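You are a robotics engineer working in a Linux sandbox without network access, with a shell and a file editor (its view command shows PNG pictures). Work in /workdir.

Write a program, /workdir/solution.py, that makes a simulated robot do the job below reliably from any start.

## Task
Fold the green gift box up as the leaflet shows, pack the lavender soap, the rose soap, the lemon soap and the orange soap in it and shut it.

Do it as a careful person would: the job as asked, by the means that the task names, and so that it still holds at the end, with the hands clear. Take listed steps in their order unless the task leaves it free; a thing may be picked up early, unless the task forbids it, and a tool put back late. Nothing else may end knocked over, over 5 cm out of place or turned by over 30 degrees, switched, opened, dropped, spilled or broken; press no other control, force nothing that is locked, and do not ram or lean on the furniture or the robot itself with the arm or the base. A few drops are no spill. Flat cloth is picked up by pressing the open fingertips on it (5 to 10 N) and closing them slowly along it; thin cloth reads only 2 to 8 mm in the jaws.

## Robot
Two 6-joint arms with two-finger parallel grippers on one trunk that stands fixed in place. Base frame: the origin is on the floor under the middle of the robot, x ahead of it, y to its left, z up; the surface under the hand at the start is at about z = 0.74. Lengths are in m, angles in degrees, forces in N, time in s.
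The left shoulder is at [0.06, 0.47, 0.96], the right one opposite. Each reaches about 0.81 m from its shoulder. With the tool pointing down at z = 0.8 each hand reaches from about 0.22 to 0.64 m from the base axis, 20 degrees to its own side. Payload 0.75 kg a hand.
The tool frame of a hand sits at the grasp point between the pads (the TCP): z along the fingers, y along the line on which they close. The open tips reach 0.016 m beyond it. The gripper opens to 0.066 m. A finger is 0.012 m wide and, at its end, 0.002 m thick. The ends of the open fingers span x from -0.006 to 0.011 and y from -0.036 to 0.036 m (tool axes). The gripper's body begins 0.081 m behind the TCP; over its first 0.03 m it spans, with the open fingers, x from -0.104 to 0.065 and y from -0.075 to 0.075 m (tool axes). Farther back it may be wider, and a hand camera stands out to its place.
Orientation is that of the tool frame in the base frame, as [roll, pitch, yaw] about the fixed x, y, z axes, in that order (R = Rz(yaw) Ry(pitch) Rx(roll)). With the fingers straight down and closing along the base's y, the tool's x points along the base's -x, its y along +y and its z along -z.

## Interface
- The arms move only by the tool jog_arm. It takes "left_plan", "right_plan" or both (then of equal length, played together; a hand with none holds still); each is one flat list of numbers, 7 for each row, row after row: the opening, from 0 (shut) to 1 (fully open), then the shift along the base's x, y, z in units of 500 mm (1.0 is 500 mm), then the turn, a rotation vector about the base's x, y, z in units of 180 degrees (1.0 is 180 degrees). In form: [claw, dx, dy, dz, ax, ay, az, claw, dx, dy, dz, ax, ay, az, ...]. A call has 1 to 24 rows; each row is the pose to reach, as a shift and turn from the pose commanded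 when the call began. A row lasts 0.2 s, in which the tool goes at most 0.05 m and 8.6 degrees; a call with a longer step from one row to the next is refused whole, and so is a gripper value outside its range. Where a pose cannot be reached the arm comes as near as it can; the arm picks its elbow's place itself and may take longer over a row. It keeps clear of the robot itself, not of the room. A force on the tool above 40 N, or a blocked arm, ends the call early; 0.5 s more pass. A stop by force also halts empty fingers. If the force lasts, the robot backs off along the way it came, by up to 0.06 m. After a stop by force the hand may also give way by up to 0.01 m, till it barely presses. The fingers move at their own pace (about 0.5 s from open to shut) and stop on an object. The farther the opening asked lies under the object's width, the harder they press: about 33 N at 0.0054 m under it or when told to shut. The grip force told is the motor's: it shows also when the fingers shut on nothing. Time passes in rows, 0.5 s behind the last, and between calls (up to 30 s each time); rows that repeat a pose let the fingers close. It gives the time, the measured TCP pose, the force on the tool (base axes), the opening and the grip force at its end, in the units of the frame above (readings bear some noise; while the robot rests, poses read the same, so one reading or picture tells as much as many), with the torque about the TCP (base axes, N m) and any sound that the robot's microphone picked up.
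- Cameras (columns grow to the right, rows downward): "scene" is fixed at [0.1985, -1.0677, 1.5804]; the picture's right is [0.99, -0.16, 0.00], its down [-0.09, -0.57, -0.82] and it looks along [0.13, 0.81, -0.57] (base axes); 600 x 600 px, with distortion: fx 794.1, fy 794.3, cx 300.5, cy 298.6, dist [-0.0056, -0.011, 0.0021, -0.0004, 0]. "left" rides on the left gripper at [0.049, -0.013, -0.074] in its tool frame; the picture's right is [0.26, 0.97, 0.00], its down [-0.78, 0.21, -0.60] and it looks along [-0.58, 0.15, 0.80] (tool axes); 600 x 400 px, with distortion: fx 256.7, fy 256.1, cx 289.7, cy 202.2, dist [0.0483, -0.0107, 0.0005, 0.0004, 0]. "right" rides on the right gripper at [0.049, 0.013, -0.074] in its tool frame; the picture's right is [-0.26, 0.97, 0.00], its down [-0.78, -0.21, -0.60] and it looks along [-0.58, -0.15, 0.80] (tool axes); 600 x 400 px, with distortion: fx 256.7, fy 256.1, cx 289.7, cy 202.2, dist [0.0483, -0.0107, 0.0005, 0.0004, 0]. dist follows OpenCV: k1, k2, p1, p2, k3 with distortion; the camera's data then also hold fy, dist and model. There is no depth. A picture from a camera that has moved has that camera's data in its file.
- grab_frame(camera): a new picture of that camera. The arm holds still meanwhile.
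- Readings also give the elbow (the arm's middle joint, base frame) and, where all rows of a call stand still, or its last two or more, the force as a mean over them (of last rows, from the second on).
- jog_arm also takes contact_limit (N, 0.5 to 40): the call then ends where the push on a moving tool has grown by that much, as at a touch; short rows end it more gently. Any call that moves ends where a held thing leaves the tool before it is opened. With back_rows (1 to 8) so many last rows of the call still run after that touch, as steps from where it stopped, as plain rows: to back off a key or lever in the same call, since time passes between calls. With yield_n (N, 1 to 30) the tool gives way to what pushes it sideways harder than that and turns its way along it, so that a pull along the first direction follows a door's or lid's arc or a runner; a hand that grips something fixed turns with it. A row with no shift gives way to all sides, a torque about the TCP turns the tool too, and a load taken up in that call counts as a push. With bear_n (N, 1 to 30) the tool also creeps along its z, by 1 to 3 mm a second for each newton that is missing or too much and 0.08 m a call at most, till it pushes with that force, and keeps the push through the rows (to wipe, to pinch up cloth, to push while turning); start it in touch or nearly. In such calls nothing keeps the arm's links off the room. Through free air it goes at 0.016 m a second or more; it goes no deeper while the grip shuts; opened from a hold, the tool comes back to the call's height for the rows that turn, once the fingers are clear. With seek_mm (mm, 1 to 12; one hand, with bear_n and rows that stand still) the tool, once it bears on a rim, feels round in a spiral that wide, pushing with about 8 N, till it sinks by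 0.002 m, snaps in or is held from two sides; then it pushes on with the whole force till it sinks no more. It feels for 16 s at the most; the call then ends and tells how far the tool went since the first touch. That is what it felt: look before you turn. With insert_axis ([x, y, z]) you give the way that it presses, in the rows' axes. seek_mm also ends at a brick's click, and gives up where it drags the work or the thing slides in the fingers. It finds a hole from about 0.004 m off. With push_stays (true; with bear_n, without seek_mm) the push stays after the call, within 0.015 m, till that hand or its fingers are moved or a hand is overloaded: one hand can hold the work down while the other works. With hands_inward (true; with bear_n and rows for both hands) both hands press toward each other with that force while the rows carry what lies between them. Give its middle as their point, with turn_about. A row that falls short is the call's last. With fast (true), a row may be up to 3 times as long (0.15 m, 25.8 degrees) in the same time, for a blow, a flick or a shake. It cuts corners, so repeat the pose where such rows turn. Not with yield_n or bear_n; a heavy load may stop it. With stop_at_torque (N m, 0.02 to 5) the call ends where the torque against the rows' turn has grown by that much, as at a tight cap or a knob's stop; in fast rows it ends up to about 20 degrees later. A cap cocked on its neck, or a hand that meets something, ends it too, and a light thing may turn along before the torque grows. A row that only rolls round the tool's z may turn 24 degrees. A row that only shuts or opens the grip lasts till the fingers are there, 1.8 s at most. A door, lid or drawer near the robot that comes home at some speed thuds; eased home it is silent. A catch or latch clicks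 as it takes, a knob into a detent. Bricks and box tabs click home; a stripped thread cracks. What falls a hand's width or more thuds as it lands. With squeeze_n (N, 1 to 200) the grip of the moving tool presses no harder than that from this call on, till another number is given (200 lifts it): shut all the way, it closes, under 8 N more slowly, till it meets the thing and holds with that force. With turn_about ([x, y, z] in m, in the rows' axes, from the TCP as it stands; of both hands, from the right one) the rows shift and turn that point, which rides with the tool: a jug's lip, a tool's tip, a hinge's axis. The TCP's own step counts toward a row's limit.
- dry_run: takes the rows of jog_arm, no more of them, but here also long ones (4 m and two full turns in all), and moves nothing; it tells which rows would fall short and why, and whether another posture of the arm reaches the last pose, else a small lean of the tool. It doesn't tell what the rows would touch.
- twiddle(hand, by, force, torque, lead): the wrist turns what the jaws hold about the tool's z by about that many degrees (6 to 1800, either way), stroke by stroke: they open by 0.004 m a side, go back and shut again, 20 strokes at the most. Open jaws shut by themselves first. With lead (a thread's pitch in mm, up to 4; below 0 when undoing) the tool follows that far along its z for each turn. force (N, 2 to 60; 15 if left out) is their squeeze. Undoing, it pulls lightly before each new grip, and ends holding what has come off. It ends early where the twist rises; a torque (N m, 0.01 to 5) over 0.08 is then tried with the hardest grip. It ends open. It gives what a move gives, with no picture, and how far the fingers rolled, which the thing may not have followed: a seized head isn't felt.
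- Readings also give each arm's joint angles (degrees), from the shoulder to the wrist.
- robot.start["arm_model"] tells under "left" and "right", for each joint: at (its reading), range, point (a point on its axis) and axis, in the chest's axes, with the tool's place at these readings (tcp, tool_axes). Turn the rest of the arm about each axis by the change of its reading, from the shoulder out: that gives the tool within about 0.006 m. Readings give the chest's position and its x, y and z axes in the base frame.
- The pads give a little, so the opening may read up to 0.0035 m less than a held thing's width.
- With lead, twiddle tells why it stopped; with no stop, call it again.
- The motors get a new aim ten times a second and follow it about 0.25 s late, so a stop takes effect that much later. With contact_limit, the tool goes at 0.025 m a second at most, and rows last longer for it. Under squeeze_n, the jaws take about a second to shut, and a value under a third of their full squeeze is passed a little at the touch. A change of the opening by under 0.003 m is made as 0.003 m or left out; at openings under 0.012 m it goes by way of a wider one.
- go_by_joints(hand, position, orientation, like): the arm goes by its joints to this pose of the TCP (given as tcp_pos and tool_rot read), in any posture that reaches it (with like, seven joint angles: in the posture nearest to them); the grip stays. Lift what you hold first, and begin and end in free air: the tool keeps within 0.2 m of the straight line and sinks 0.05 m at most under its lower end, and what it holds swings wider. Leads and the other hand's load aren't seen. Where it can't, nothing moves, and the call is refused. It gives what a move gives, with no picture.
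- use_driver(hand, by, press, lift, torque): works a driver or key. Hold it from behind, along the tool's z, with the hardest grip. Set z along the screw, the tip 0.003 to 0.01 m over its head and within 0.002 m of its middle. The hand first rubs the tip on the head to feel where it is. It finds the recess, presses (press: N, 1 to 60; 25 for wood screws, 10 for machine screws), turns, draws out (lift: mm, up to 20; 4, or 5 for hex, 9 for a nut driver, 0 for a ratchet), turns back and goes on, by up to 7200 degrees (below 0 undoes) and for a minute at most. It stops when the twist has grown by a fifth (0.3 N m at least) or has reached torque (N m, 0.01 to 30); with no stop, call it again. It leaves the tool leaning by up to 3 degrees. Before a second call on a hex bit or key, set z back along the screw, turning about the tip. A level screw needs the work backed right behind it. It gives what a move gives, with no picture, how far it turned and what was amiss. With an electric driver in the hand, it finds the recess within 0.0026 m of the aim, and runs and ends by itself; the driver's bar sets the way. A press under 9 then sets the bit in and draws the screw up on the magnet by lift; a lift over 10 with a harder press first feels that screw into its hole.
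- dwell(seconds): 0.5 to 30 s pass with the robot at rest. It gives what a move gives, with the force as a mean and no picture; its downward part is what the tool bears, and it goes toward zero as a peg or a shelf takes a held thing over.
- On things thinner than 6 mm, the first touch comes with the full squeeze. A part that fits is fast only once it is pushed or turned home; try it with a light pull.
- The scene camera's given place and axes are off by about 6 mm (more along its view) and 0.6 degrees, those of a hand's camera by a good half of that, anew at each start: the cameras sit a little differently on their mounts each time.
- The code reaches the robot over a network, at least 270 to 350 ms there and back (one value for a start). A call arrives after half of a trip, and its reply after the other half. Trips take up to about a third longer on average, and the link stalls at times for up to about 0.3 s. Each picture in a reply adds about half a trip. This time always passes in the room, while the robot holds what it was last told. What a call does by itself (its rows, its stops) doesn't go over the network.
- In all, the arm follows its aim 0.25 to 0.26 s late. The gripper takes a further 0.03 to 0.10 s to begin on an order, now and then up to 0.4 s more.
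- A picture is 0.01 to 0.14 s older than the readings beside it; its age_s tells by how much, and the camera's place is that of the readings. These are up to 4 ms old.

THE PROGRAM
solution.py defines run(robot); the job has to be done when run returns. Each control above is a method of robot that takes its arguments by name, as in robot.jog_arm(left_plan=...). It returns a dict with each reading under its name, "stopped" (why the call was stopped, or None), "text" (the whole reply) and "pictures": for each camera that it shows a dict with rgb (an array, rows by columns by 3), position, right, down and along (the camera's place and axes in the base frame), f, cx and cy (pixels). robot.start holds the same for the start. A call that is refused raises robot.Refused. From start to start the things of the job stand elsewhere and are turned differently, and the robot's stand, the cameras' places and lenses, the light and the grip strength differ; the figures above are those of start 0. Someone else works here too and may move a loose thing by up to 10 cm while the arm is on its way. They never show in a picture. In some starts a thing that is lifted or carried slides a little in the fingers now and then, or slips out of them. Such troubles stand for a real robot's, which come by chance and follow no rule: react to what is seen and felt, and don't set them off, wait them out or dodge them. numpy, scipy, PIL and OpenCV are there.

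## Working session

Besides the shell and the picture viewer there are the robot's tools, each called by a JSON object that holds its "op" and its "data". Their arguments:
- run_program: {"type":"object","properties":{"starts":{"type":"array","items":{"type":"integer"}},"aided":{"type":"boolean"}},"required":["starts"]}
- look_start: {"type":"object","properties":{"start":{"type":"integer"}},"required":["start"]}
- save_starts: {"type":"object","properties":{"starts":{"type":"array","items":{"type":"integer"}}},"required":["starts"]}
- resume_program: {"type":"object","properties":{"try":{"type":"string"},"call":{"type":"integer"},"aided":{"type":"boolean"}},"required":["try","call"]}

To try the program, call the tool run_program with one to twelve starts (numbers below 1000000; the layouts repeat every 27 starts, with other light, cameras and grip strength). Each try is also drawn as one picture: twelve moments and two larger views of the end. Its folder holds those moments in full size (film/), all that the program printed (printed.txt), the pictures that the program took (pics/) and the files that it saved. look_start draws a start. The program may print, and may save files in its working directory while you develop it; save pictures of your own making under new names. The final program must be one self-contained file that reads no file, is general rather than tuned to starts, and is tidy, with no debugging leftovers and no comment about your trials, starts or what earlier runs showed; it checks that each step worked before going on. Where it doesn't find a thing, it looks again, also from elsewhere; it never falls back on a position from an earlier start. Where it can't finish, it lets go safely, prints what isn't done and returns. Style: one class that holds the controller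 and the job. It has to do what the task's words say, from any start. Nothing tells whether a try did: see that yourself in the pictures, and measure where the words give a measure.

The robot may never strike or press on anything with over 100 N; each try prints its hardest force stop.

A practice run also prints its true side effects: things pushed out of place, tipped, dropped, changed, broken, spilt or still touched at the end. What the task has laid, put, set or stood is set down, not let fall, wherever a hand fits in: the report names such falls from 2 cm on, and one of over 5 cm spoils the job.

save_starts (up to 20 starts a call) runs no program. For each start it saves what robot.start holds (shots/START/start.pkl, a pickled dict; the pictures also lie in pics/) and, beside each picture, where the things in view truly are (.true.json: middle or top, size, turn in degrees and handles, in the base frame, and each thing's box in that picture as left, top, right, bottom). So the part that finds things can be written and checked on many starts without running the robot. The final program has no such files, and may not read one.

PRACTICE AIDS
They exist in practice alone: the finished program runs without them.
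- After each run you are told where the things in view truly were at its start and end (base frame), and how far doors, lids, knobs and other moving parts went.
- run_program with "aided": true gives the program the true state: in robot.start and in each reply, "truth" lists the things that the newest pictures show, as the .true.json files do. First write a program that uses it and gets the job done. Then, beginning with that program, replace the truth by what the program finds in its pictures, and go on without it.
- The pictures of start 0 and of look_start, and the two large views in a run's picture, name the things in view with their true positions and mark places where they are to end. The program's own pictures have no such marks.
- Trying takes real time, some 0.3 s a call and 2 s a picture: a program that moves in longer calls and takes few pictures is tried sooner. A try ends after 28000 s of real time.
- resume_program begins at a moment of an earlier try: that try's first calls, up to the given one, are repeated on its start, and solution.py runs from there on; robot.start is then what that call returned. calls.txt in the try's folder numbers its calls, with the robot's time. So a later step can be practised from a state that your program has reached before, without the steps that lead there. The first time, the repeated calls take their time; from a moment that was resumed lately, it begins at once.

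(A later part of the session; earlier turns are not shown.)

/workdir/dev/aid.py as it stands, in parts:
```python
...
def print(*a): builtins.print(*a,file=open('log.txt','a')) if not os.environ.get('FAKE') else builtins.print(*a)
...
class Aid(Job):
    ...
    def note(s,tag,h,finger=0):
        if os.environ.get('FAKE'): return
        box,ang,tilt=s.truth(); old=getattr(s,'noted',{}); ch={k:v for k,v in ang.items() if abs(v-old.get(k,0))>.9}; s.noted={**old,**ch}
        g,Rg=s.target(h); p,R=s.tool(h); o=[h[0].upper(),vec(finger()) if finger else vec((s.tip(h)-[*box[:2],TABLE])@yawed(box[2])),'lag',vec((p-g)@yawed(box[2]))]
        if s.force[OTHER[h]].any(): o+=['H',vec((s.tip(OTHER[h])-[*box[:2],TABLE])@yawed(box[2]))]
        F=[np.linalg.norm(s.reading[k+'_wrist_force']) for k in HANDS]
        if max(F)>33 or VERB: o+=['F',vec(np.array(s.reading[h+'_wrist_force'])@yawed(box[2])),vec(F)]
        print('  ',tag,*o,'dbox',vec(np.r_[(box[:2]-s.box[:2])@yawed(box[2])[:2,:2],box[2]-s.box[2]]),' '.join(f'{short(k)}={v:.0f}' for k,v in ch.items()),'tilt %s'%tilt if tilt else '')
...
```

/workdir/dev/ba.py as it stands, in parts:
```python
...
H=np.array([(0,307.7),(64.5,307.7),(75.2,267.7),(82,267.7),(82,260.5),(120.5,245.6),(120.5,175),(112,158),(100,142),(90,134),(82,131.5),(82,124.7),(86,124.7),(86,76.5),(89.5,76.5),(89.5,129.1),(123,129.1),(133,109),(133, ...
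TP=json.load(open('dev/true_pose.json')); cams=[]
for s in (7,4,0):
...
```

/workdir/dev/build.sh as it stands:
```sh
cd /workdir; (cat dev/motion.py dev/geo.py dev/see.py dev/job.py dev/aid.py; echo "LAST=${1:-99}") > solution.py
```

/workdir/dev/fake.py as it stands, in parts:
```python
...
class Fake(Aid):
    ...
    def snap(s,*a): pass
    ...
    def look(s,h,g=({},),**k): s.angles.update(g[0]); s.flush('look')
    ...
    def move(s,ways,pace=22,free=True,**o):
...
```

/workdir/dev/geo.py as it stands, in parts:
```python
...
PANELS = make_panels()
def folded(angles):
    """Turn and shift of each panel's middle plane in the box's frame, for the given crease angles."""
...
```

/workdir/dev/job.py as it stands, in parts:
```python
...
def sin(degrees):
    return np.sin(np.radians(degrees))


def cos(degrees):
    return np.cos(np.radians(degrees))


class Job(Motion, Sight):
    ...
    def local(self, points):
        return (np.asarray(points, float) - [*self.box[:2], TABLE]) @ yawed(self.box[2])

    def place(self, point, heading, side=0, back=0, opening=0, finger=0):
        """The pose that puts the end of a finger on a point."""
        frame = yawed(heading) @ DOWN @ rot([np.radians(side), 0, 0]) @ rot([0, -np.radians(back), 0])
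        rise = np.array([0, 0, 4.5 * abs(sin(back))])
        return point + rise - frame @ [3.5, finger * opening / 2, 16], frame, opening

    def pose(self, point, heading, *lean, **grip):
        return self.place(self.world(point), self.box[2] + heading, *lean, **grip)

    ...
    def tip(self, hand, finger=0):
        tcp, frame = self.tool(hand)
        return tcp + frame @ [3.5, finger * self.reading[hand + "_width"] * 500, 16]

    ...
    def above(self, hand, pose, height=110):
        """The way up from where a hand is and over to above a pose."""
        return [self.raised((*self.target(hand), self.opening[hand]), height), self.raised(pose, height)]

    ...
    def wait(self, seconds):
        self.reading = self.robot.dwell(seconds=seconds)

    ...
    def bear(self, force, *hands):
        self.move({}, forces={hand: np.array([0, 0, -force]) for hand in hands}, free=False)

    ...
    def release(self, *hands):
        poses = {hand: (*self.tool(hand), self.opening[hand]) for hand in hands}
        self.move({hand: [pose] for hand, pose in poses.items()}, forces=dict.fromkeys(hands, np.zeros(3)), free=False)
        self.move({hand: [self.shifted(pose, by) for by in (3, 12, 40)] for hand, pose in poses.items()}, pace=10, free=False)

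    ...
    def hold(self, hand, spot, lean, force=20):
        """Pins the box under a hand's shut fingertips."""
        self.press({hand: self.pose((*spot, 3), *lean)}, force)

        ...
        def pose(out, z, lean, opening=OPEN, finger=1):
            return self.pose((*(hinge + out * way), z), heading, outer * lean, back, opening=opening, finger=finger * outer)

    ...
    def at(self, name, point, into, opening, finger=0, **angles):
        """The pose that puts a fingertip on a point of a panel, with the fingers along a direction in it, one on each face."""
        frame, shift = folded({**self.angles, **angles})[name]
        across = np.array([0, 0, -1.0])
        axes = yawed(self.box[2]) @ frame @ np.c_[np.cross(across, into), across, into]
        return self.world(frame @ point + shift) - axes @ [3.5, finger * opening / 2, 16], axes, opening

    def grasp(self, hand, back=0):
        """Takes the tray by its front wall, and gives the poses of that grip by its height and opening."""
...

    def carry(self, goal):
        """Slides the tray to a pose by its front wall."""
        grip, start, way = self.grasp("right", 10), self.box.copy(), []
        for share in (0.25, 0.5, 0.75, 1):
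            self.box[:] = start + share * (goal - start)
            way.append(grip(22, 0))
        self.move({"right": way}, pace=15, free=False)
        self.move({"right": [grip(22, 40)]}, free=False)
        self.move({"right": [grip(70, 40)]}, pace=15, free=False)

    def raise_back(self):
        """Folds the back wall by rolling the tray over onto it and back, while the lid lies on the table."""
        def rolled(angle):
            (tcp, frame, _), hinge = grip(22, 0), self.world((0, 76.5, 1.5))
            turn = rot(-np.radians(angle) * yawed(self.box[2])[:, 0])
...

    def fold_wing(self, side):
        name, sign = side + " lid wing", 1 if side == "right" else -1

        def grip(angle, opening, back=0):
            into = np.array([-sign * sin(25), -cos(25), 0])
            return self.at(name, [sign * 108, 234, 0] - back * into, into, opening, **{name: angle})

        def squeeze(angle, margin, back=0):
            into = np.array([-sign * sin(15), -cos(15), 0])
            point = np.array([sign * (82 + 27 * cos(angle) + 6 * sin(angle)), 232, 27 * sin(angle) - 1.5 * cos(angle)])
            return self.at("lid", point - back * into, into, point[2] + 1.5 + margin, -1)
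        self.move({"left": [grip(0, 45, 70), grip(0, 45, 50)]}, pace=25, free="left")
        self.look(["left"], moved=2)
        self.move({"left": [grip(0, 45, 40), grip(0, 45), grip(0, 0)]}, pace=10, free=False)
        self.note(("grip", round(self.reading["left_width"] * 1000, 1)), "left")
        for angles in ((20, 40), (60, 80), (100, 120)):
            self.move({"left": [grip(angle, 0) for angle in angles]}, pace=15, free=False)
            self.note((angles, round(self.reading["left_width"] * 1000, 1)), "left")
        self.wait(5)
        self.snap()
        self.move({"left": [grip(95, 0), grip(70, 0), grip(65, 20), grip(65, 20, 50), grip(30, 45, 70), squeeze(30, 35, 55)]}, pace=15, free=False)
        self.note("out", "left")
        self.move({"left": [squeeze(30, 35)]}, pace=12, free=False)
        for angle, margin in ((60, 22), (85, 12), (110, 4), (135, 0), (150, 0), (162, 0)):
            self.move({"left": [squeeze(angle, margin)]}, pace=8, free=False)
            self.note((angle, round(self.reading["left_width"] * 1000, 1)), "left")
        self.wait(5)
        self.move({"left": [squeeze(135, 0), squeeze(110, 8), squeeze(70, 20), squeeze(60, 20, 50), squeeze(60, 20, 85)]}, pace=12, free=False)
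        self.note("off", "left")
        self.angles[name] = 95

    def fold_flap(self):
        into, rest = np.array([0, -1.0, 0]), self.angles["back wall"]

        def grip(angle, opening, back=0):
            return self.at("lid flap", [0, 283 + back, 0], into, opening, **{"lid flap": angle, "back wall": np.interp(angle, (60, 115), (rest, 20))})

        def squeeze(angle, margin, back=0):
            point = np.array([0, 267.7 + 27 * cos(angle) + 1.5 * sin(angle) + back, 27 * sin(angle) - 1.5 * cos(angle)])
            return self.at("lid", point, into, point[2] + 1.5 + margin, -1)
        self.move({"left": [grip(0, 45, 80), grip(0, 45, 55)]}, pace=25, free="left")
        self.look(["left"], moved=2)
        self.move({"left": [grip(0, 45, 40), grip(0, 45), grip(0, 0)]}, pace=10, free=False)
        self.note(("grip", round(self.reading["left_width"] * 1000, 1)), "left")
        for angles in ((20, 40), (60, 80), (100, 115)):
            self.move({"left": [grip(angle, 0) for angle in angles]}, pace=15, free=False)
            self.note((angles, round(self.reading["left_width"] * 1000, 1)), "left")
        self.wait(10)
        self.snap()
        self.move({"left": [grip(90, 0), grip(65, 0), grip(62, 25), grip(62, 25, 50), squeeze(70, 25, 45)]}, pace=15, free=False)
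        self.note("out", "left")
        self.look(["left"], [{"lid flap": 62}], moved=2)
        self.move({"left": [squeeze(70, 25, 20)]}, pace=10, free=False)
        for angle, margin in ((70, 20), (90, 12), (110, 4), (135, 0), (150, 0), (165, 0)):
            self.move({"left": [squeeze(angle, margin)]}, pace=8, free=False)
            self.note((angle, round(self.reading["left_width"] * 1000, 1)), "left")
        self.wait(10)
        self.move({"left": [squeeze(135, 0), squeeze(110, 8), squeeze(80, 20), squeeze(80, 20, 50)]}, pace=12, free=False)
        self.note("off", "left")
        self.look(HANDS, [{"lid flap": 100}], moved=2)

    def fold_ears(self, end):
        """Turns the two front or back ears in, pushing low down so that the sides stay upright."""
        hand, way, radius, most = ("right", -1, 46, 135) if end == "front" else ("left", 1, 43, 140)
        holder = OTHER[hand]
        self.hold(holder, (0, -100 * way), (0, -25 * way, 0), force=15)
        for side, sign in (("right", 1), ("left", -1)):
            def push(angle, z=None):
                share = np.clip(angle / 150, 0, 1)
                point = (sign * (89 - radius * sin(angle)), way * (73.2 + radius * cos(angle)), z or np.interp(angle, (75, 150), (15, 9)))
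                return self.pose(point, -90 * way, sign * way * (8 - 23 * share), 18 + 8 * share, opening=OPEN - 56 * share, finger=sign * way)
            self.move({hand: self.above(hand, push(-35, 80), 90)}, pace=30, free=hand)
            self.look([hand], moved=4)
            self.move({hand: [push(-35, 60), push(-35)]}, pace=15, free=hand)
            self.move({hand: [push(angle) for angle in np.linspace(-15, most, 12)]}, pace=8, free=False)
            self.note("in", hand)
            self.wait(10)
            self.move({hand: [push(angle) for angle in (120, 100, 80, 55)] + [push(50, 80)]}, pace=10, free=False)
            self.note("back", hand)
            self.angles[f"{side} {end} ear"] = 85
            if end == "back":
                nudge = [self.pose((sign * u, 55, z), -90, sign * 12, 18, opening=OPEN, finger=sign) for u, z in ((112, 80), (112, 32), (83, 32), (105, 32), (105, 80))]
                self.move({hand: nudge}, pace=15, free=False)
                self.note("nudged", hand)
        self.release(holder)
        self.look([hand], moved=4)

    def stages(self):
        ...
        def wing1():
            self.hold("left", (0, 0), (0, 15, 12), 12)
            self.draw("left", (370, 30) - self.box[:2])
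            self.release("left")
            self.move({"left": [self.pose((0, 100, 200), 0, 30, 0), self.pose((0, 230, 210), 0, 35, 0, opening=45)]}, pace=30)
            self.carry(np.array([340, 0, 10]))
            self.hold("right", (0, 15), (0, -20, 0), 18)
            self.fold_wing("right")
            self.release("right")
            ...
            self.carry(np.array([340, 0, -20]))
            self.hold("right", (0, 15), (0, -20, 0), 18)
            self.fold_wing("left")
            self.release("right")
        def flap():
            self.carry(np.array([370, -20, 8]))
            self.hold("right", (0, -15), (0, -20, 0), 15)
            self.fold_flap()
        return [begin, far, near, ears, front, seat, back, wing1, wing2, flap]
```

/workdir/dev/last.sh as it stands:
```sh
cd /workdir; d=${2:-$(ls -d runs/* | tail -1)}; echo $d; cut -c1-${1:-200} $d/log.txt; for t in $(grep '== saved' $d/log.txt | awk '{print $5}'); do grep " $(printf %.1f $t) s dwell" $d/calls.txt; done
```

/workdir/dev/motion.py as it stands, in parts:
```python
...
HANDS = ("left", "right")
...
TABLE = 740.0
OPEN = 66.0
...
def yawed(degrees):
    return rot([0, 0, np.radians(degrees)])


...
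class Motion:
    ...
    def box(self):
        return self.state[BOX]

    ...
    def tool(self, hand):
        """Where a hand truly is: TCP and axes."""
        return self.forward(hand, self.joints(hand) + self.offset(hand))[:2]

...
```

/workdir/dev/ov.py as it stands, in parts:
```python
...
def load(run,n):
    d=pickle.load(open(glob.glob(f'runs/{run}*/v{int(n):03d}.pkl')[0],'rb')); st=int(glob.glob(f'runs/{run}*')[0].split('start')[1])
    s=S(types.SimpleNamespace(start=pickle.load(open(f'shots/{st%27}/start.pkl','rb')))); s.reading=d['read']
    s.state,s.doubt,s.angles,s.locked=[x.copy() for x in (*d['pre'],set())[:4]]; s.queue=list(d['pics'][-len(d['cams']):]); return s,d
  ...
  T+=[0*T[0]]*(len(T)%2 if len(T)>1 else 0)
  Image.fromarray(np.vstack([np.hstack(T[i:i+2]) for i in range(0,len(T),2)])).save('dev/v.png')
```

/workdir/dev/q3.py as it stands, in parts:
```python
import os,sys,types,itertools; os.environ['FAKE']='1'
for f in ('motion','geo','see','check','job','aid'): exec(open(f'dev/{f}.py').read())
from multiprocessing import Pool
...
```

```bash
cd /workdir; python3 - <<'E'
s=open('dev/job.py').read()
a=s.index("    def fold_wing(self"); b=s.index("    def fold_flap(self")
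s=s[:a]+'''    def fold_wing(self, side):
        name, sign, rest = side + " lid wing", 1 if side == "right" else -1, self.angles["back wall"]
        into = np.array([-sign * sin(35), -cos(35), 0])

        def grip(angle, opening, back=0):
            return self.at(name, [sign * 110, 234, 0] - back * into, into, opening, **{name: angle, "back wall": rest + np.interp(angle, (95, 150), (2, 15))})
        self.move({"left": [grip(0, 45, 50)]}, pace=25, free="left")
        self.look(["left"], moved=2)
        rest = self.angles["back wall"]
        self.move({"left": [grip(0, 45, 40), grip(0, 45)]}, pace=10, free=False)
        self.move({"left": [grip(0, 0)]}, free=False)
        self.note(("grip", round(self.reading["left_width"] * 1000, 1)), "left")
        for angles in ((20, 40, 60, 80, 100, 120), (135,), (145,), (152,), (160,)):
            self.move({"left": [grip(angle, 0) for angle in angles]}, pace=15, free=False)
            self.snap("left")
            self.note((angles, round(self.reading["left_width"] * 1000, 1)), "left")
        self.wait(20)
        self.snap()
        self.move({"left": [grip(angle, 0) for angle in (140, 120, 102)]}, pace=15, free=False)
        self.move({"left": [grip(102, 24)]}, free=False)
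        self.move({"left": [grip(100, 24, 50)]}, pace=12, free=False)
        self.move({"left": [grip(80, OPEN, 70)]}, pace=20, free="left")
        self.look(["left"], [{name: 95}], moved=2)

'''+s[b:]
s=s.replace('''        self.move({"right": way}, pace=15, free=False)
        self.move({"right": [grip(22, 40)]}, free=False)
        self.move({"right": [grip(70, 40)]}, pace=15, free=False)
''','''        self.move({"right": way}, pace=15, free=False)

    def let_go(self, hand):
        tcp, frame = self.tool(hand)
        self.move({hand: [(tcp, frame, 0)]}, free=False, forces={hand: np.zeros(3)})
        self.move({hand: [(tcp, frame, 40)]}, free=False)
        self.move({hand: [(tcp + [0, 0, 50], frame, 40)]}, pace=15, free=False)
''')
s=s.replace('''    def carry(self, goal):
        """Slides the tray to a pose by its front wall."""
        grip, start, way = self.grasp("right", 10), self.box.copy(), []
''','''    def carry(self, goal):
        """Slides the tray to a pose by its front wall, and keeps it pressed to the table there."""
        start, way = self.box.copy(), []
''').replace('''            way.append(grip(22, 0))
        self.move({"right": way}, pace=15, free=False)
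''','''            way.append(self.pose((0, -72.5, 22), 0, 0, 10))
        self.move({"right": way}, pace=15, free=False, forces={"right": np.zeros(3)})
        self.bear(8, "right")
''')
a=s.index('''            self.carry(np.array([340, 0, 10]))'''); b=s.index("        def flap():")
s=s[:a]+'''            self.grasp("right", 10)
            self.carry(np.array([320, 40, 15]))
            self.fold_wing("right")
        def wing2():
            self.move({"left": [self.pose((0, 230, 230), 0, 30, 0, opening=45)]}, pace=30, free="left")
            self.carry(np.array([305, 50, -33]))
            self.move({"left": [self.pose((-60, 250, 200), 0, 35, 0, opening=45)]}, pace=30, free="left")
            self.fold_wing("left")
'''+s[b:]
s=s.replace('''            self.carry(np.array([370, -20, 8]))
            self.hold("right", (0, -15), (0, -20, 0), 15)
''','''            self.move({"left": [self.pose((0, 230, 240), 0, 30, 0, opening=45)]}, pace=30, free="left")
            self.carry(np.array([350, 0, 0]))
''')
open('dev/job.py','w').write(s)
E
python3 dev/fake.py wing1 2>&1 | tail -12; sh dev/build.sh 9
```

```text
   look {}
== wing1
   look {}
   look {}
   look {}
== wing2
   look {}
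   look {}
== flap
   look {}
   look {'lbody': (14, 350)}
   look {}
```

{"op": "resume_program", "data": {"try": "runs/049_start7", "call": 225, "aided": true}}

```text
start 7: the program ran to its end; ended at 690 s after 66 calls; force stops 0; side effects: wr gift front is still touched; wr gift inner is still touched; picture: runs/051_start7/film.png
truly, at the start (base frame, m): green gift box middle [0.328, 0.01, 0.741], turned -23.0 degrees; lavender soap middle [0.302, -0.336, 0.749], turned -40.0 degrees; green gift box inside top [0.329, 0.012, 0.743], turned -23.0 degrees; rose soap middle [0.541, -0.19, 0.749], turned -144.0 degrees; lemon soap middle [0.372, -0.245, 0.749], turned -47.0 degrees; orange soap middle [0.435, -0.343, 0.749], turned -50.0 degrees; green gift box left side middle [0.227, 0.054, 0.741], turned to 0.0 degrees (shut 90.0, open 0.0); green gift box front wall middle [0.288, -0.082, 0.741], turned to -0.0 degrees (shut 90.0, open 0.0); green gift box wall top middle [0.278, -0.108, 0.741], turned to -0.0 degrees (shut 90.0, open 0.0); green gift box back wall middle [0.368, 0.103, 0.741], turned to -0.0 degrees (shut 90.0, open 0.0); green gift box inner wall middle [0.267, -0.132, 0.741], turned to 0.0 degrees (shut 90.0, open 0.0); green gift box right side middle [0.43, -0.034, 0.741], turned to 0.0 degrees (shut 90.0, open 0.0); green gift box left back ear middle [0.267, 0.146, 0.741], turned to 0.0 degrees (shut 90.0, open 0.0); green gift box right front ear middle [0.389, -0.128, 0.741], turned to -0.0 degrees (shut 90.0, open 0.0); green gift box right back ear middle [0.47, 0.058, 0.741], turned to 0.0 degrees (shut 90.0, open 0.0); green gift box lid middle [0.406, 0.19, 0.741], turned to 0.0 degrees (shut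 90.0, open 0.0)
truly, at the end (base frame, m): green gift box middle [0.31, 0.044, 0.741], turned -34.0 degrees; lavender soap middle [0.302, -0.336, 0.749], turned -40.0 degrees; green gift box inside top [0.311, 0.045, 0.743], turned -34.0 degrees; rose soap middle [0.541, -0.19, 0.749], turned -144.0 degrees; orange soap middle [0.435, -0.343, 0.749], turned -50.0 degrees; green gift box inner wall middle [0.27, -0.014, 0.766], turned to 89.4 degrees (shut 90.0, open 0.0); green gift box front wall middle [0.266, -0.02, 0.766], turned to 89.7 degrees (shut 90.0, open 0.0); green gift box wall top middle [0.268, -0.017, 0.789], turned to 91.2 degrees (shut 90.0, open 0.0); green gift box left side middle [0.239, 0.092, 0.766], turned to 91.5 degrees (shut 90.0, open 0.0); green gift box right side middle [0.381, -0.005, 0.766], turned to 91.3 degrees (shut 90.0, open 0.0); green gift box left lid wing middle [0.33, 0.218, 0.837], turned to 91.1 degrees (shut 90.0, open 0.0); green gift box lid flap middle [0.441, 0.236, 0.882], turned to -0.9 degrees (shut 90.0, open 0.0); green gift box left back ear middle [0.303, 0.138, 0.765], turned to 88.3 degrees (shut 90.0, open 0.0); green gift box right back ear middle [0.399, 0.07, 0.765], turned to 92.3 degrees (shut 90.0, open 0.0); green gift box lid middle [0.403, 0.18, 0.822], turned to -0.1 degrees (shut 90.0, open 0.0); green gift box back wall middle [0.363, 0.122, 0.758], turned to 42.1 degrees (shut 90.0, open 0.0)
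truly, parts that move: green gift box left side turns from 90 (shut) to 0 (open) degrees: 0 at the start, 0 to 91.6 on the way, 91.5 at the end; green gift box front wall turns from 90 (shut) to 0 (open) degrees: -0 at the start, -0 to 90.1 on the way, 89.7 at the end; green gift box wall top turns from 90 (shut) to 0 (open) degrees: -0 at the start, -0 to 91.2 on the way, 91.2 at the end; green gift box back wall turns from 90 (shut) to 0 (open) degrees: -0 at the start, -0 to 57.5 on the way, 42.1 at the end; green gift box inner wall turns from 90 (shut) to 0 (open) degrees: 0 at the start, 0 to 89.6 on the way, 89.4 at the end; green gift box right side turns from 90 (shut) to 0 (open) degrees: 0 at the start, 0 to 91.3 on the way, 91.3 at the end; green gift box left back ear turns from 90 (shut) to 0 (open) degrees: 0 at the start, 0 to 88.5 on the way, 88.3 at the end; green gift box right front ear turns from 90 (shut) to 0 (open) degrees: -0 at the start, -0 to 89.6 on the way, 89.6 at the end
```

```bash
cd /workdir; sh dev/last.sh 220
```

```text
runs/051_start7
== wing1
LOOK 20 374,32,7 err -6,4,1 n 304 wrong 0.11 bw=37/40 lbe=89/88 rbe=93/92 
   ('grip', 0.0084) R -5,-68,20 lag -1,-1,-2 H -14,233,210 dbox 5,-5,-1 wt=91 bw=40 iw=90 lbe=88 l=-1 
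LOOK 21 328,40,14 err -4,5,2 n 350 wrong 0.16 bw=37/40 lbe=90/88 rbe=92/92 
   ('grip', 2.0) L 100,205,104 lag 1,0,-1 H -2,-70,22 dbox 3,-5,-2 l=2 rlw=-1 
   ((20, 40, 60, 80, 100, 120), 2.0) L 68,177,134 lag 5,0,2 H -3,-65,21 dbox 1,-9,-1 rlw=119 
   ((135,), 2.0) L 64,173,137 lag 4,0,2 H -2,-64,21 dbox 0,-10,-1 rlw=134 
   ((145,), 2.0) L 62,167,137 lag 5,2,1 H -2,-69,21 dbox 0,-5,-1 bw=53 l=0 lf=-18 rlw=141 
   ((152,), 2.0) L 61,168,137 lag 6,3,1 H -3,-70,21 dbox 0,-5,-1 bw=55 l=-1 lf=-36 rlw=148 
   ((160,), 2.8) L 60,173,134 lag 7,4,0 H -3,-69,21 dbox 1,-6,-1 bw=57 l=-7 lf=-44 rlw=151 
LOOK 22 328,39,14 err 1,1,1 n 346 wrong 0.16 bw=42/57 lf=0/-23 lbe=88/88 rbe=93/92 rlw=92/91 
== saved 8 t 623.8
== wing2
LOOK 23 307,50,-33 err -6,0,0 n 402 wrong 0.12 bw=39/57 lf=0/-23 lbe=85/88 rbe=92/92 rlw=91/91 
   ('grip', 2.0) L -114,187,108 lag 2,1,-1 H -6,-77,22 dbox 5,4,0 l=2 lf=-23 rlw=91 
   ((20, 40, 60, 80, 100, 120), 1.8) L -76,159,136 lag 0,1,0 H -6,-75,21 dbox 6,1,-1 l=3 llw=120 
   ((135,), 1.8) L -71,156,139 lag 0,1,1 H -7,-72,22 dbox 6,-1,-1 llw=134 
   ((145,), 1.8) L -68,155,140 lag 0,2,0 H -7,-72,22 dbox 6,-1,-1 llw=145 
   ((152,), 2.0) L -67,157,139 lag 0,2,0 H -6,-70,21 dbox 6,-4,-1 bw=54 llw=150 lf=-35 
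   ((160,), 3.4) L -66,161,137 lag -1,3,-1 H -6,-70,21 dbox 6,-4,-1 bw=56 l=-3 llw=152 lf=-32 
LOOK 24 307,50,-34 err -2,7,1 n 471 wrong 0.05 bw=40/42 lbe=85/88 llw=92/91 rbe=92/92 rlw=90/90 
== saved 9 t 690.2
263 623.8 s dwell
291 690.2 s dwell
```

```bash
cd /workdir
python3 - <<'E'
s=open('dev/job.py').read()
a=s.index("    def fold_flap(self"); b=s.index("    def fold_ears(self")
s=s[:a]+'''    def fold_flap(self):
        into, rest = np.array([0, -1.0, 0]), self.angles["back wall"]

        def grip(angle, opening, back=0):
            return self.at("lid flap", [0, 283 + back, 0], into, opening, **{"lid flap": angle, "back wall": rest - np.interp(angle, (60, 100), (0, 8))})
        self.move({"left": [grip(0, 45, 55)]}, pace=25, free="left")
        self.look(["left"], moved=2)
        rest = self.angles["back wall"]
        self.move({"left": [grip(0, 45, 40), grip(0, 45)]}, pace=10, free=False)
        self.move({"left": [grip(0, 0)]}, free=False)
        self.note(("grip", round(self.reading["left_width"] * 1000, 1)), "left")
        self.move({"left": [grip(angle, 0) for angle in (20, 40, 60, 80, 100)]}, pace=15, free=False)
        self.snap("left")
        self.note("rolled", "left")
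        self.move({"left": [grip(angle, 0) for angle in (80, 55)]}, pace=15, free=False)
        self.move({"left": [grip(55, 30)]}, free=False)
        self.move({"left": [grip(55, 30, 45), grip(20, OPEN, 70)]}, pace=15, free=False)
        self.look(["left"], [{"lid flap": 55}], moved=2)

    def pack(self, name, spot):
        soap = [thing for thing in self.robot.start["truth"] + self.reading["truth"] if thing["name"] == name + " soap"]
        centre, yaw = {"lavender": ((302, -336), -40), "rose": ((541, -190), -144), "lemon": ((372, -245), -47), "orange": ((435, -343), -50)}[name]
        yaw = (yaw + 90) % 180 - 90

        def at(z, opening):
            return self.place(np.array([*centre, TABLE + z]), yaw, opening=opening)
        self.move({"right": self.above("right", at(60, OPEN), 100) + [at(60, OPEN)]}, pace=35, free="right")
        self.move({"right": [at(6, OPEN)]}, pace=12, free="right")
        self.move({"right": [at(6, 0)]}, free=False, squeeze_n=15)
        self.note(("soap", round(self.reading["right_width"] * 1000, 1)), "right")
        self.move({"right": [at(30, 0), at(90, 0), self.pose((*spot, 85), 0)]}, pace=30, free=False)
        self.move({"right": [self.pose((*spot, 8), 0)]}, pace=10, free=False)
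        self.note("down", "right")
        self.move({"right": [self.pose((*spot, 8), 0, opening=46)]}, free=False, squeeze_n=200)
        self.move({"right": [self.pose((*spot, 90), 0, opening=46)]}, pace=15, free=False)
        self.snap("right")

    def on_lid(self, wall, lid, along, height=-1.5):
        frame, shift = folded({"back wall": wall, "lid": lid})["lid"]
        return frame @ [0, 124.75 + along, height] + shift

    def shut(self):
        def push(wall, lid, along, lean=45):
            return self.pose(self.on_lid(wall, lid, along, -3.5), 0, lean, opening=60, finger=-1)

        def stop(v, z):
            return self.pose((0, v, z), 90, 0, 45)
        rest = self.angles["back wall"]
        self.move({"right": self.above("right", stop(-95, 60), 80) + [stop(-95, 20)],
                   "left": [push(rest, 0, 240, 50), push(rest - 12, 0, 190, 60)]}, pace=25)
        self.move({"right": [stop(-81, 18)], "left": [push(rest - 10, 0, 118, 62)]}, pace=12, free=False)
        for step in ((60, 2, 112, 55), (80, 4, 100), (88, 4, 42), (90, 20, 42), (90, 40, 42), (90, 52, 42), (90, 62, 42)):
            self.move({"left": [push(*step)]}, pace=10, free=False)
            self.snap()
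            self.note(step, "left", lambda: self.local(self.tip("left", -1))[1:])
        self.angles.update({"back wall": 90, "lid": 58})

        def cup(lid, flap, lift=0):
            upper = self.on_lid(90, lid, 112, -1.5 - lift)
            lower = self.on_lid(90, lid, 143 + 22 * cos(flap) + 1.5 * sin(flap), 22 * sin(flap) - 1.5 * cos(flap) - lift)
            gap = (upper - lower)[1:]
            return self.pose(upper, 0, -np.degrees(np.arctan2(gap[1], gap[0])), opening=np.linalg.norm(gap), finger=1)
        self.move({"right": [stop(-130, 40), stop(-150, 150), cup(55, 45, 25)]}, pace=25, free="right")
        self.snap("scene", "right")
        for step in ((62, 45), (69, 50), (70, 80), (70, 112), (76, 110), (80, 105)):
            self.move({"right": [cup(*step)]}, pace=6, free=False)
            self.snap()
            self.note(step, "right", lambda: self.local(self.tip("right", -1))[1:])
        for lid, lean, opening in ((80, 0, 60), (85, 15, 50), (90, 15, 50)):
            self.move({"right": [self.pose(self.on_lid(90, lid, 120), 0, lean * -1 * -1, opening=opening, finger=1)]}, pace=6, free=False)
            self.snap()
            self.note(lid, "right")
        self.bear(10, "right")
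        self.snap()
        self.note("pressed", "right")
        self.wait(10)
        tcp, frame = self.tool("left")
        self.move({"left": [(tcp - 40 * frame[:, 2], frame, 60)]}, pace=10, free=False)
        self.release("right")
        self.rest(*HANDS)
        self.snap("scene", "left", "right")
        self.note("off", "right")
        self.wait(20)
        self.snap("scene", "left", "right")
        self.note("later", "right")

'''+s[b:]
s=s.replace('''            self.carry(np.array([350, 0, 0]))
            self.fold_flap()
''','''            self.carry(np.array([360, -35, 8]))
            self.fold_flap()
            self.let_go("right")
        def pack():
            for name, spot in (("lavender", (36, 30)), ("rose", (-36, 30)), ("lemon", (36, -24)), ("orange", (-36, -24))):
                self.pack(name, spot)
            self.look(HANDS, moved=4)
        def shut():
            self.shut()
''').replace("wing2, flap]","wing2, flap, pack, shut]")
s=s.replace('''        soap = [thing for thing in self.robot.start["truth"] + self.reading["truth"] if thing["name"] == name + " soap"]\n''','').replace("lean * -1 * -1","lean")
open('dev/job.py','w').write(s)
E
python3 dev/fake.py flap 2>&1 | tail -12; sh dev/build.sh 11
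```

```text
   look {}
   look {}
   look {}
   look {}
== flap
   look {}
   look {}
   end {}
== pack
   look {'rlim': (9, 1, 366)}
== shut
   end {'lbody': (0, 387)}
```

{"op": "resume_program", "data": {"try": "runs/051_start7", "call": 291, "aided": true}}

```text
start 7: the program ran to its end; ended at 800 s after 54 calls; force stops 0; side effects: none; picture: runs/052_start7/film.png
truly, at the start (base frame, m): green gift box middle [0.328, 0.01, 0.741], turned -23.0 degrees; lavender soap middle [0.302, -0.336, 0.749], turned -40.0 degrees; green gift box inside top [0.329, 0.012, 0.743], turned -23.0 degrees; rose soap middle [0.541, -0.19, 0.749], turned -144.0 degrees; lemon soap middle [0.372, -0.245, 0.749], turned -47.0 degrees; orange soap middle [0.435, -0.343, 0.749], turned -50.0 degrees; green gift box left side middle [0.227, 0.054, 0.741], turned to 0.0 degrees (shut 90.0, open 0.0); green gift box front wall middle [0.288, -0.082, 0.741], turned to -0.0 degrees (shut 90.0, open 0.0); green gift box wall top middle [0.278, -0.108, 0.741], turned to -0.0 degrees (shut 90.0, open 0.0); green gift box back wall middle [0.368, 0.103, 0.741], turned to -0.0 degrees (shut 90.0, open 0.0); green gift box inner wall middle [0.267, -0.132, 0.741], turned to 0.0 degrees (shut 90.0, open 0.0); green gift box right side middle [0.43, -0.034, 0.741], turned to 0.0 degrees (shut 90.0, open 0.0); green gift box left back ear middle [0.267, 0.146, 0.741], turned to 0.0 degrees (shut 90.0, open 0.0); green gift box right front ear middle [0.389, -0.128, 0.741], turned to -0.0 degrees (shut 90.0, open 0.0); green gift box right back ear middle [0.47, 0.058, 0.741], turned to 0.0 degrees (shut 90.0, open 0.0); green gift box lid middle [0.406,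 0.19, 0.741], turned to 0.0 degrees (shut 90.0, open 0.0)
truly, at the end (base frame, m): green gift box middle [0.362, -0.038, 0.741], turned 7.0 degrees; lavender soap middle [0.39, -0.003, 0.752], turned 7.0 degrees; green gift box inside top [0.362, -0.036, 0.743], turned 7.0 degrees; rose soap middle [0.325, -0.011, 0.752], turned -173.0 degrees; lemon soap middle [0.394, -0.06, 0.752], turned 7.0 degrees; orange soap middle [0.322, -0.066, 0.752], turned 7.0 degrees; green gift box wall top middle [0.37, -0.111, 0.79], turned to 89.9 degrees (shut 90.0, open 0.0); green gift box lid flap middle [0.336, 0.185, 0.883], turned to 51.4 degrees (shut 90.0, open 0.0); green gift box left side middle [0.276, -0.048, 0.766], turned to 91.4 degrees (shut 90.0, open 0.0); green gift box left front ear middle [0.314, -0.117, 0.765], turned to 89.6 degrees (shut 90.0, open 0.0); green gift box inner wall middle [0.37, -0.107, 0.766], turned to 89.3 degrees (shut 90.0, open 0.0); green gift box front wall middle [0.371, -0.114, 0.766], turned to 89.4 degrees (shut 90.0, open 0.0); green gift box left back ear middle [0.295, 0.029, 0.765], turned to 87.7 degrees (shut 90.0, open 0.0); green gift box right front ear middle [0.427, -0.104, 0.765], turned to 89.6 degrees (shut 90.0, open 0.0); green gift box right side middle [0.447, -0.028, 0.766], turned to 91.2 degrees (shut 90.0, open 0.0); green gift box back wall middle [0.351, 0.057, 0.757], turned to 39.8 degrees (shut 90.0, open 0.0)
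truly, parts that move: green gift box left side turns from 90 (shut) to 0 (open) degrees: 0 at the start, 0 to 91.6 on the way, 91.4 at the end; green gift box front wall turns from 90 (shut) to 0 (open) degrees: -0 at the start, -0 to 90.1 on the way, 89.4 at the end; green gift box wall top turns from 90 (shut) to 0 (open) degrees: -0 at the start, -0 to 91.2 on the way, 89.9 at the end; green gift box back wall turns from 90 (shut) to 0 (open) degrees: -0 at the start, -0 to 46.9 on the way, 39.8 at the end; green gift box inner wall turns from 90 (shut) to 0 (open) degrees: 0 at the start, 0 to 89.6 on the way, 89.3 at the end; green gift box right side turns from 90 (shut) to 0 (open) degrees: 0 at the start, 0 to 91.3 on the way, 91.2 at the end; green gift box left back ear turns from 90 (shut) to 0 (open) degrees: 0 at the start, 0 to 88.3 on the way, 87.7 at the end; green gift box right front ear turns from 90 (shut) to 0 (open) degrees: -0 at the start, -0 to 89.6 on the way, 89.6 at the end
```

```bash
cd /workdir; sh dev/last.sh 220
```

```text
runs/052_start7
== flap
LOOK 25 360,-34,8 err -2,6,1 n 365 wrong 0.18 bw=39/42 lbe=88/88 llw=92/91 rbe=91/92 rlw=89/90 
   ('grip', 1.8) L -3,238,136 lag 1,0,-2 H -2,-69,20 dbox 1,-5,-1 bw=42 l=-0 llw=91 lf=1 
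   rolled L -2,229,118 lag 2,1,1 H -2,-72,20 dbox 1,-3,-1 l=2 lf=100 
LOOK 26 360,-34,7 err -2,6,0 n 510 wrong 0.13 bw=38/40 lf=50/52 lbe=87/88 llw=92/91 rbe=90/92 rlw=89/90 
== saved 10 t 725.2
== pack
   ('soap', 39.2) R -96,-287,5 lag 0,0,-1 H -4,266,203 dbox 2,-5,0 wt=90 bw=40 l=-0 lf=51 
   down R 33,37,9 lag -1,2,1 H -5,266,203 dbox 2,-5,-1 rbe=92 
   ('soap', 39.4) R 156,-176,2 lag -1,-1,-4 H -2,264,204 dbox 2,-4,0  
   down R -40,35,8 lag -1,1,0 H -2,264,205 dbox 2,-4,0 rbe=88 
   ('soap', 39.2) R -16,-209,4 lag -1,-1,-2 H -5,263,206 dbox 2,-2,-1  
   down R 33,-21,7 lag -2,0,-1 H -5,263,206 dbox 2,-2,-1  
   ('soap', 39.2) R 36,-313,4 lag -1,-2,-2 H -6,264,206 dbox 2,-4,-1  
   down R -38,-20,8 lag 0,1,0 H -6,264,207 dbox 2,-4,-1  
LOOK 27 361,-33,7 err -1,5,1 n 909 wrong 0.22 bw=37/40 lf=50/51 lbe=86/88 llw=92/91 rbe=86/88 rlw=89/90 
== saved 11 t 800.2
309 725.2 s dwell
345 800.2 s dwell
```

```bash
cd /workdir; sh dev/build.sh 12
```

```text
(no output)
```

{"op": "resume_program", "data": {"try": "runs/052_start7", "call": 345, "aided": true}}

```text
start 7: the program ran to its end; ended at 904 s after 54 calls; force stops 0; side effects: none; picture: runs/053_start7/film.png
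truly, at the start (base frame, m): green gift box middle [0.328, 0.01, 0.741], turned -23.0 degrees; lavender soap middle [0.302, -0.336, 0.749], turned -40.0 degrees; green gift box inside top [0.329, 0.012, 0.743], turned -23.0 degrees; rose soap middle [0.541, -0.19, 0.749], turned -144.0 degrees; lemon soap middle [0.372, -0.245, 0.749], turned -47.0 degrees; orange soap middle [0.435, -0.343, 0.749], turned -50.0 degrees; green gift box left side middle [0.227, 0.054, 0.741], turned to 0.0 degrees (shut 90.0, open 0.0); green gift box front wall middle [0.288, -0.082, 0.741], turned to -0.0 degrees (shut 90.0, open 0.0); green gift box wall top middle [0.278, -0.108, 0.741], turned to -0.0 degrees (shut 90.0, open 0.0); green gift box back wall middle [0.368, 0.103, 0.741], turned to -0.0 degrees (shut 90.0, open 0.0); green gift box inner wall middle [0.267, -0.132, 0.741], turned to 0.0 degrees (shut 90.0, open 0.0); green gift box right side middle [0.43, -0.034, 0.741], turned to 0.0 degrees (shut 90.0, open 0.0); green gift box left back ear middle [0.267, 0.146, 0.741], turned to 0.0 degrees (shut 90.0, open 0.0); green gift box right front ear middle [0.389, -0.128, 0.741], turned to -0.0 degrees (shut 90.0, open 0.0); green gift box right back ear middle [0.47, 0.058, 0.741], turned to 0.0 degrees (shut 90.0, open 0.0); green gift box lid middle [0.406, 0.19, 0.741], turned to 0.0 degrees (shut 90.0, open 0.0)
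truly, at the end (base frame, m): green gift box wall top middle [0.373, -0.109, 0.79], turned to 89.9 degrees (shut 90.0, open 0.0); green gift box front wall middle [0.373, -0.113, 0.766], turned to 89.4 degrees (shut 90.0, open 0.0); green gift box inner wall middle [0.372, -0.106, 0.766], turned to 89.3 degrees (shut 90.0, open 0.0); green gift box back wall middle [0.353, 0.04, 0.766], turned to 87.5 degrees (shut 90.0, open 0.0); green gift box left side middle [0.278, -0.048, 0.766], turned to 91.3 degrees (shut 90.0, open 0.0); green gift box left lid wing middle [0.281, -0.042, 0.768], turned to 89.9 degrees (shut 90.0, open 0.0); green gift box lid middle [0.362, -0.03, 0.786], turned to 95.1 degrees (shut 90.0, open 0.0); green gift box right side middle [0.448, -0.025, 0.766], turned to 91.2 degrees (shut 90.0, open 0.0); leaflet middle [0.66, 0.133, 0.873], turned -86.0 degrees
truly, parts that move: green gift box left side turns from 90 (shut) to 0 (open) degrees: 0 at the start, 0 to 91.5 on the way, 91.3 at the end; green gift box front wall turns from 90 (shut) to 0 (open) degrees: -0 at the start, -0 to 89.7 on the way, 89.4 at the end; green gift box wall top turns from 90 (shut) to 0 (open) degrees: -0 at the start, -0 to 91.2 on the way, 89.9 at the end; green gift box back wall turns from 90 (shut) to 0 (open) degrees: -0 at the start, -0 to 90.6 on the way, 87.5 at the end; green gift box inner wall turns from 90 (shut) to 0 (open) degrees: 0 at the start, 0 to 89.4 on the way, 89.3 at the end; green gift box right side turns from 90 (shut) to 0 (open) degrees: 0 at the start, 0 to 91.3 on the way, 91.2 at the end; green gift box left back ear turns from 90 (shut) to 0 (open) degrees: 0 at the start, 0 to 89.5 on the way, 89.5 at the end; green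 gift box right front ear turns from 90 (shut) to 0 (open) degrees: -0 at the start, -0 to -0 on the way, -0 at the end
```

```bash
cd /workdir; sh dev/last.sh 220
```

```text
runs/053_start7
== shut
   (60, 2, 112, 55) L 156,139 lag 1,-1,-1 H 3,-78,21 dbox 0,-3,0 bw=61 rbe=88 l=2 
   (80, 4, 100) L 98,148 lag 1,-1,0 H 3,-78,21 dbox 0,-3,0 bw=81 l=4 
   (88, 4, 42) L 81,91 lag 2,0,-1 H 4,-78,21 dbox 0,-3,-1 bw=89 lbe=90 rbe=90 
   (90, 20, 42) L 67,89 lag 3,2,-1 H 3,-78,21 dbox 0,-3,-1 bw=91 l=20 
   (90, 40, 42) L 54,84 lag 3,2,0 H 3,-78,21 dbox 0,-3,-1 rbe=90 l=38 
   (90, 52, 42) L 47,78 lag 3,2,0 H 4,-77,21 dbox 0,-3,-1 l=51 
   (90, 62, 42) L 43,73 lag 3,2,1 H 4,-77,20 dbox 0,-3,-1 l=60 
   (62, 45) R -71,114 lag 0,0,2 H 3,66,53 dbox 0,-6,-1  
   (69, 50) R -78,93 lag 1,0,2 H 1,66,52 dbox 0,-6,-1 l=67 lf=55 
   (70, 80) R -71,82 lag 2,-1,1 H 2,64,52 dbox 0,-4,0 bw=85 l=76 lf=65 
   (70, 112) R -61,78 lag 3,-3,1 H 1,64,52 dbox 1,-4,0 lf=91 
   (76, 110) R -63,62 lag 2,-3,0 H 1,64,51 dbox 1,-4,0 l=81 lf=92 
   (80, 105) R -64,54 lag 2,0,2 H 1,63,52 dbox 1,-3,0 bw=86 l=83 rlw=90 
   80 R -1,-68,72 lag 0,0,0 H 1,64,51 dbox 1,-4,0  
   85 R 1,-64,69 lag 2,-1,1 H 1,64,51 dbox 1,-4,0 l=88 llw=90 lf=90 
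   90 R 0,-63,58 lag 1,0,0 H 1,64,51 dbox 1,-4,0 l=93 lf=87 
   pressed R 0,-64,52 lag 1,-1,-6 H 1,64,51 dbox 1,-4,0 bw=88 l=95 lf=84 
   off R -89,-205,150 lag 1,-2,0 H -25,271,151 dbox 1,-4,0  
   later R -89,-206,151 lag 1,-3,1 H -28,272,152 dbox 1,-4,0  
== saved 12 t 904.0
399 904.0 s dwell
```

View /workdir/runs/053_start7/film.png

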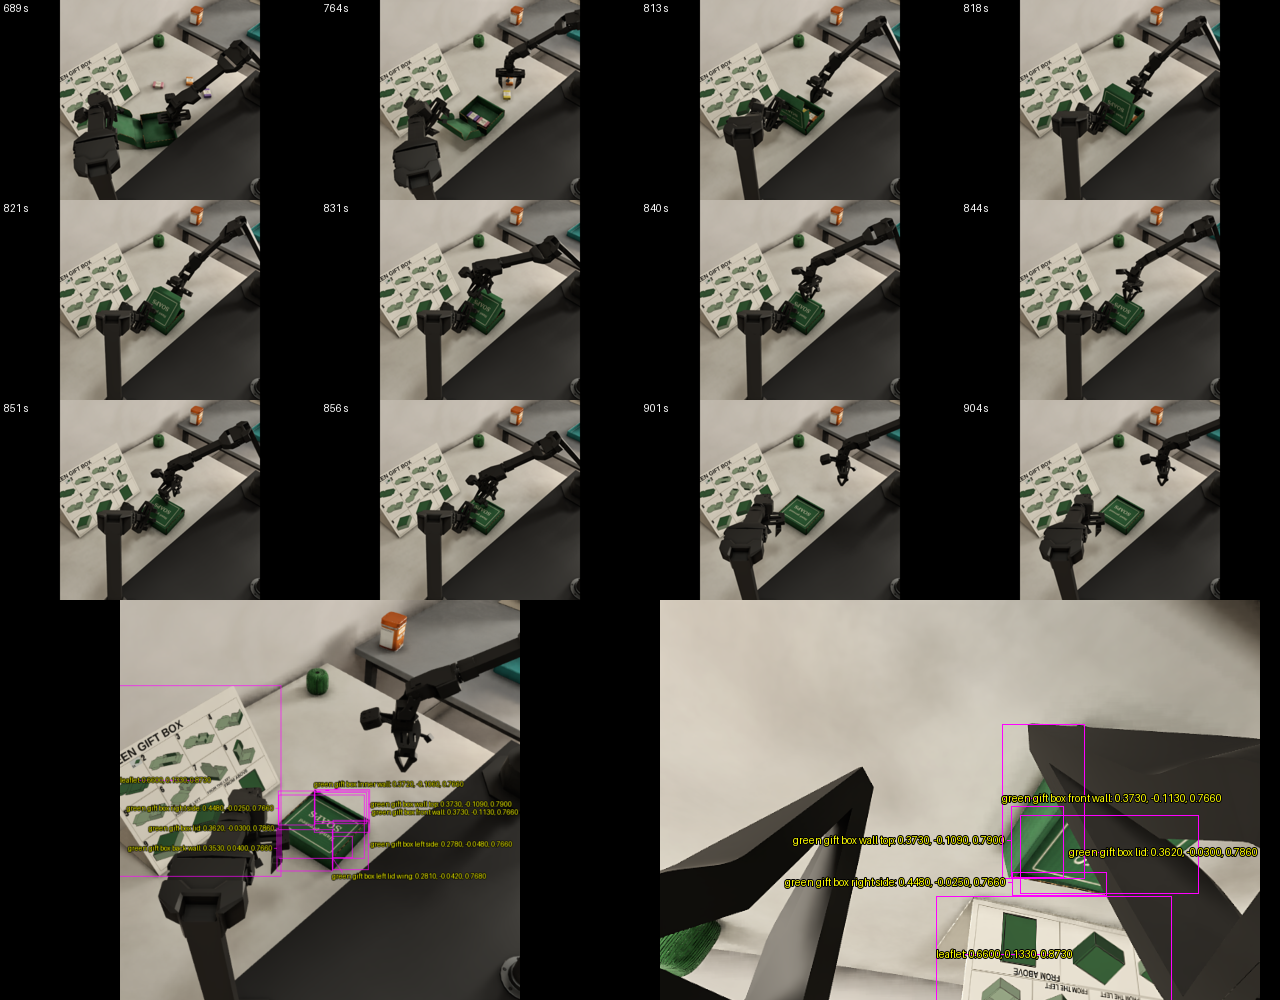

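```bash
cd /workdir; cp -r dev dev_ctx6_first_success
cat > dev/lay.py <<'E'
import json,glob,pickle,numpy as np,cv2
for f in ('motion','geo'): exec(open(f'dev/{f}.py').read())
TP=json.load(open('dev/true_pose.json'))
W=np.full((4*330,7*230,3),255,np.uint8); ALL={}
for n in range(27):
    T={}
    for f in glob.glob(f'shots/{n}/pics/*.true.json'):
        for t in json.load(open(f)): T[t['name']]=t
    ALL[n]={k:t for k,t in T.items() if 'gift' not in k}
    ox,oy=230*(n%7),330*(n//7)
    P=lambda p:(int(ox+(p[0]-100)*.3),int(oy+(600-p[1])*.3))
    b=TP[str(n)] if isinstance(TP,dict) else TP[n]; b=np.array(b,float); b[:2]*=1000 if abs(b[0])<2 else 1
    for name,p in PANELS.items():
        o=np.c_[p[3],np.zeros(len(p[3]))]
        cv2.fillPoly(W,[np.array([P(q) for q in o@yawed(b[2]).T+[*b[:2],0]])],(90,170,90))
        cv2.polylines(W,[np.array([P(q) for q in o@yawed(8).T+[375,20,0]])],1,(200,200,200))
    for k,t in ALL[n].items():
        if 'size' not in t or 'centre' not in t: continue
        sx,sy=np.array(t['size'][:2])*500; o=np.array([[sx,sy,0],[-sx,sy,0],[-sx,-sy,0],[sx,-sy,0]])@yawed(t.get('yaw',0)).T+np.array(t['centre'])*1000
        col={'lavender':(200,90,130),'rose':(180,120,255),'lemon':(0,220,220),'orange':(0,130,255)}.get(k.split()[0])
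        (cv2.fillPoly(W,[np.array([P(q) for q in o])],col) if col else cv2.polylines(W,[np.array([P(q) for q in o])],1,(0,0,0)))
    cv2.line(W,P((150,-260)),P((700,-260)),(255,0,0)); cv2.putText(W,str(n),(ox+3,oy+14),0,.5,(0,0,0)); cv2.rectangle(W,(ox,oy),(ox+230,oy+330),(0,0,0))
cv2.imwrite('dev/v.png',W); print({k for n in ALL for k in ALL[n]}); print([(n,len([k for k in ALL[n] if 'soap' in k])) for n in ALL if len([k for k in ALL[n] if 'soap' in k])<4])
E
python3 dev/lay.py
```

```text
Traceback (most recent call last):
  File "/workdir/dev/lay.py", line 8, in <module>
    for t in json.load(open(f)): T[t['name']]=t
                                   ~^^^^^^^^
TypeError: string indices must be integers, not 'str'
```

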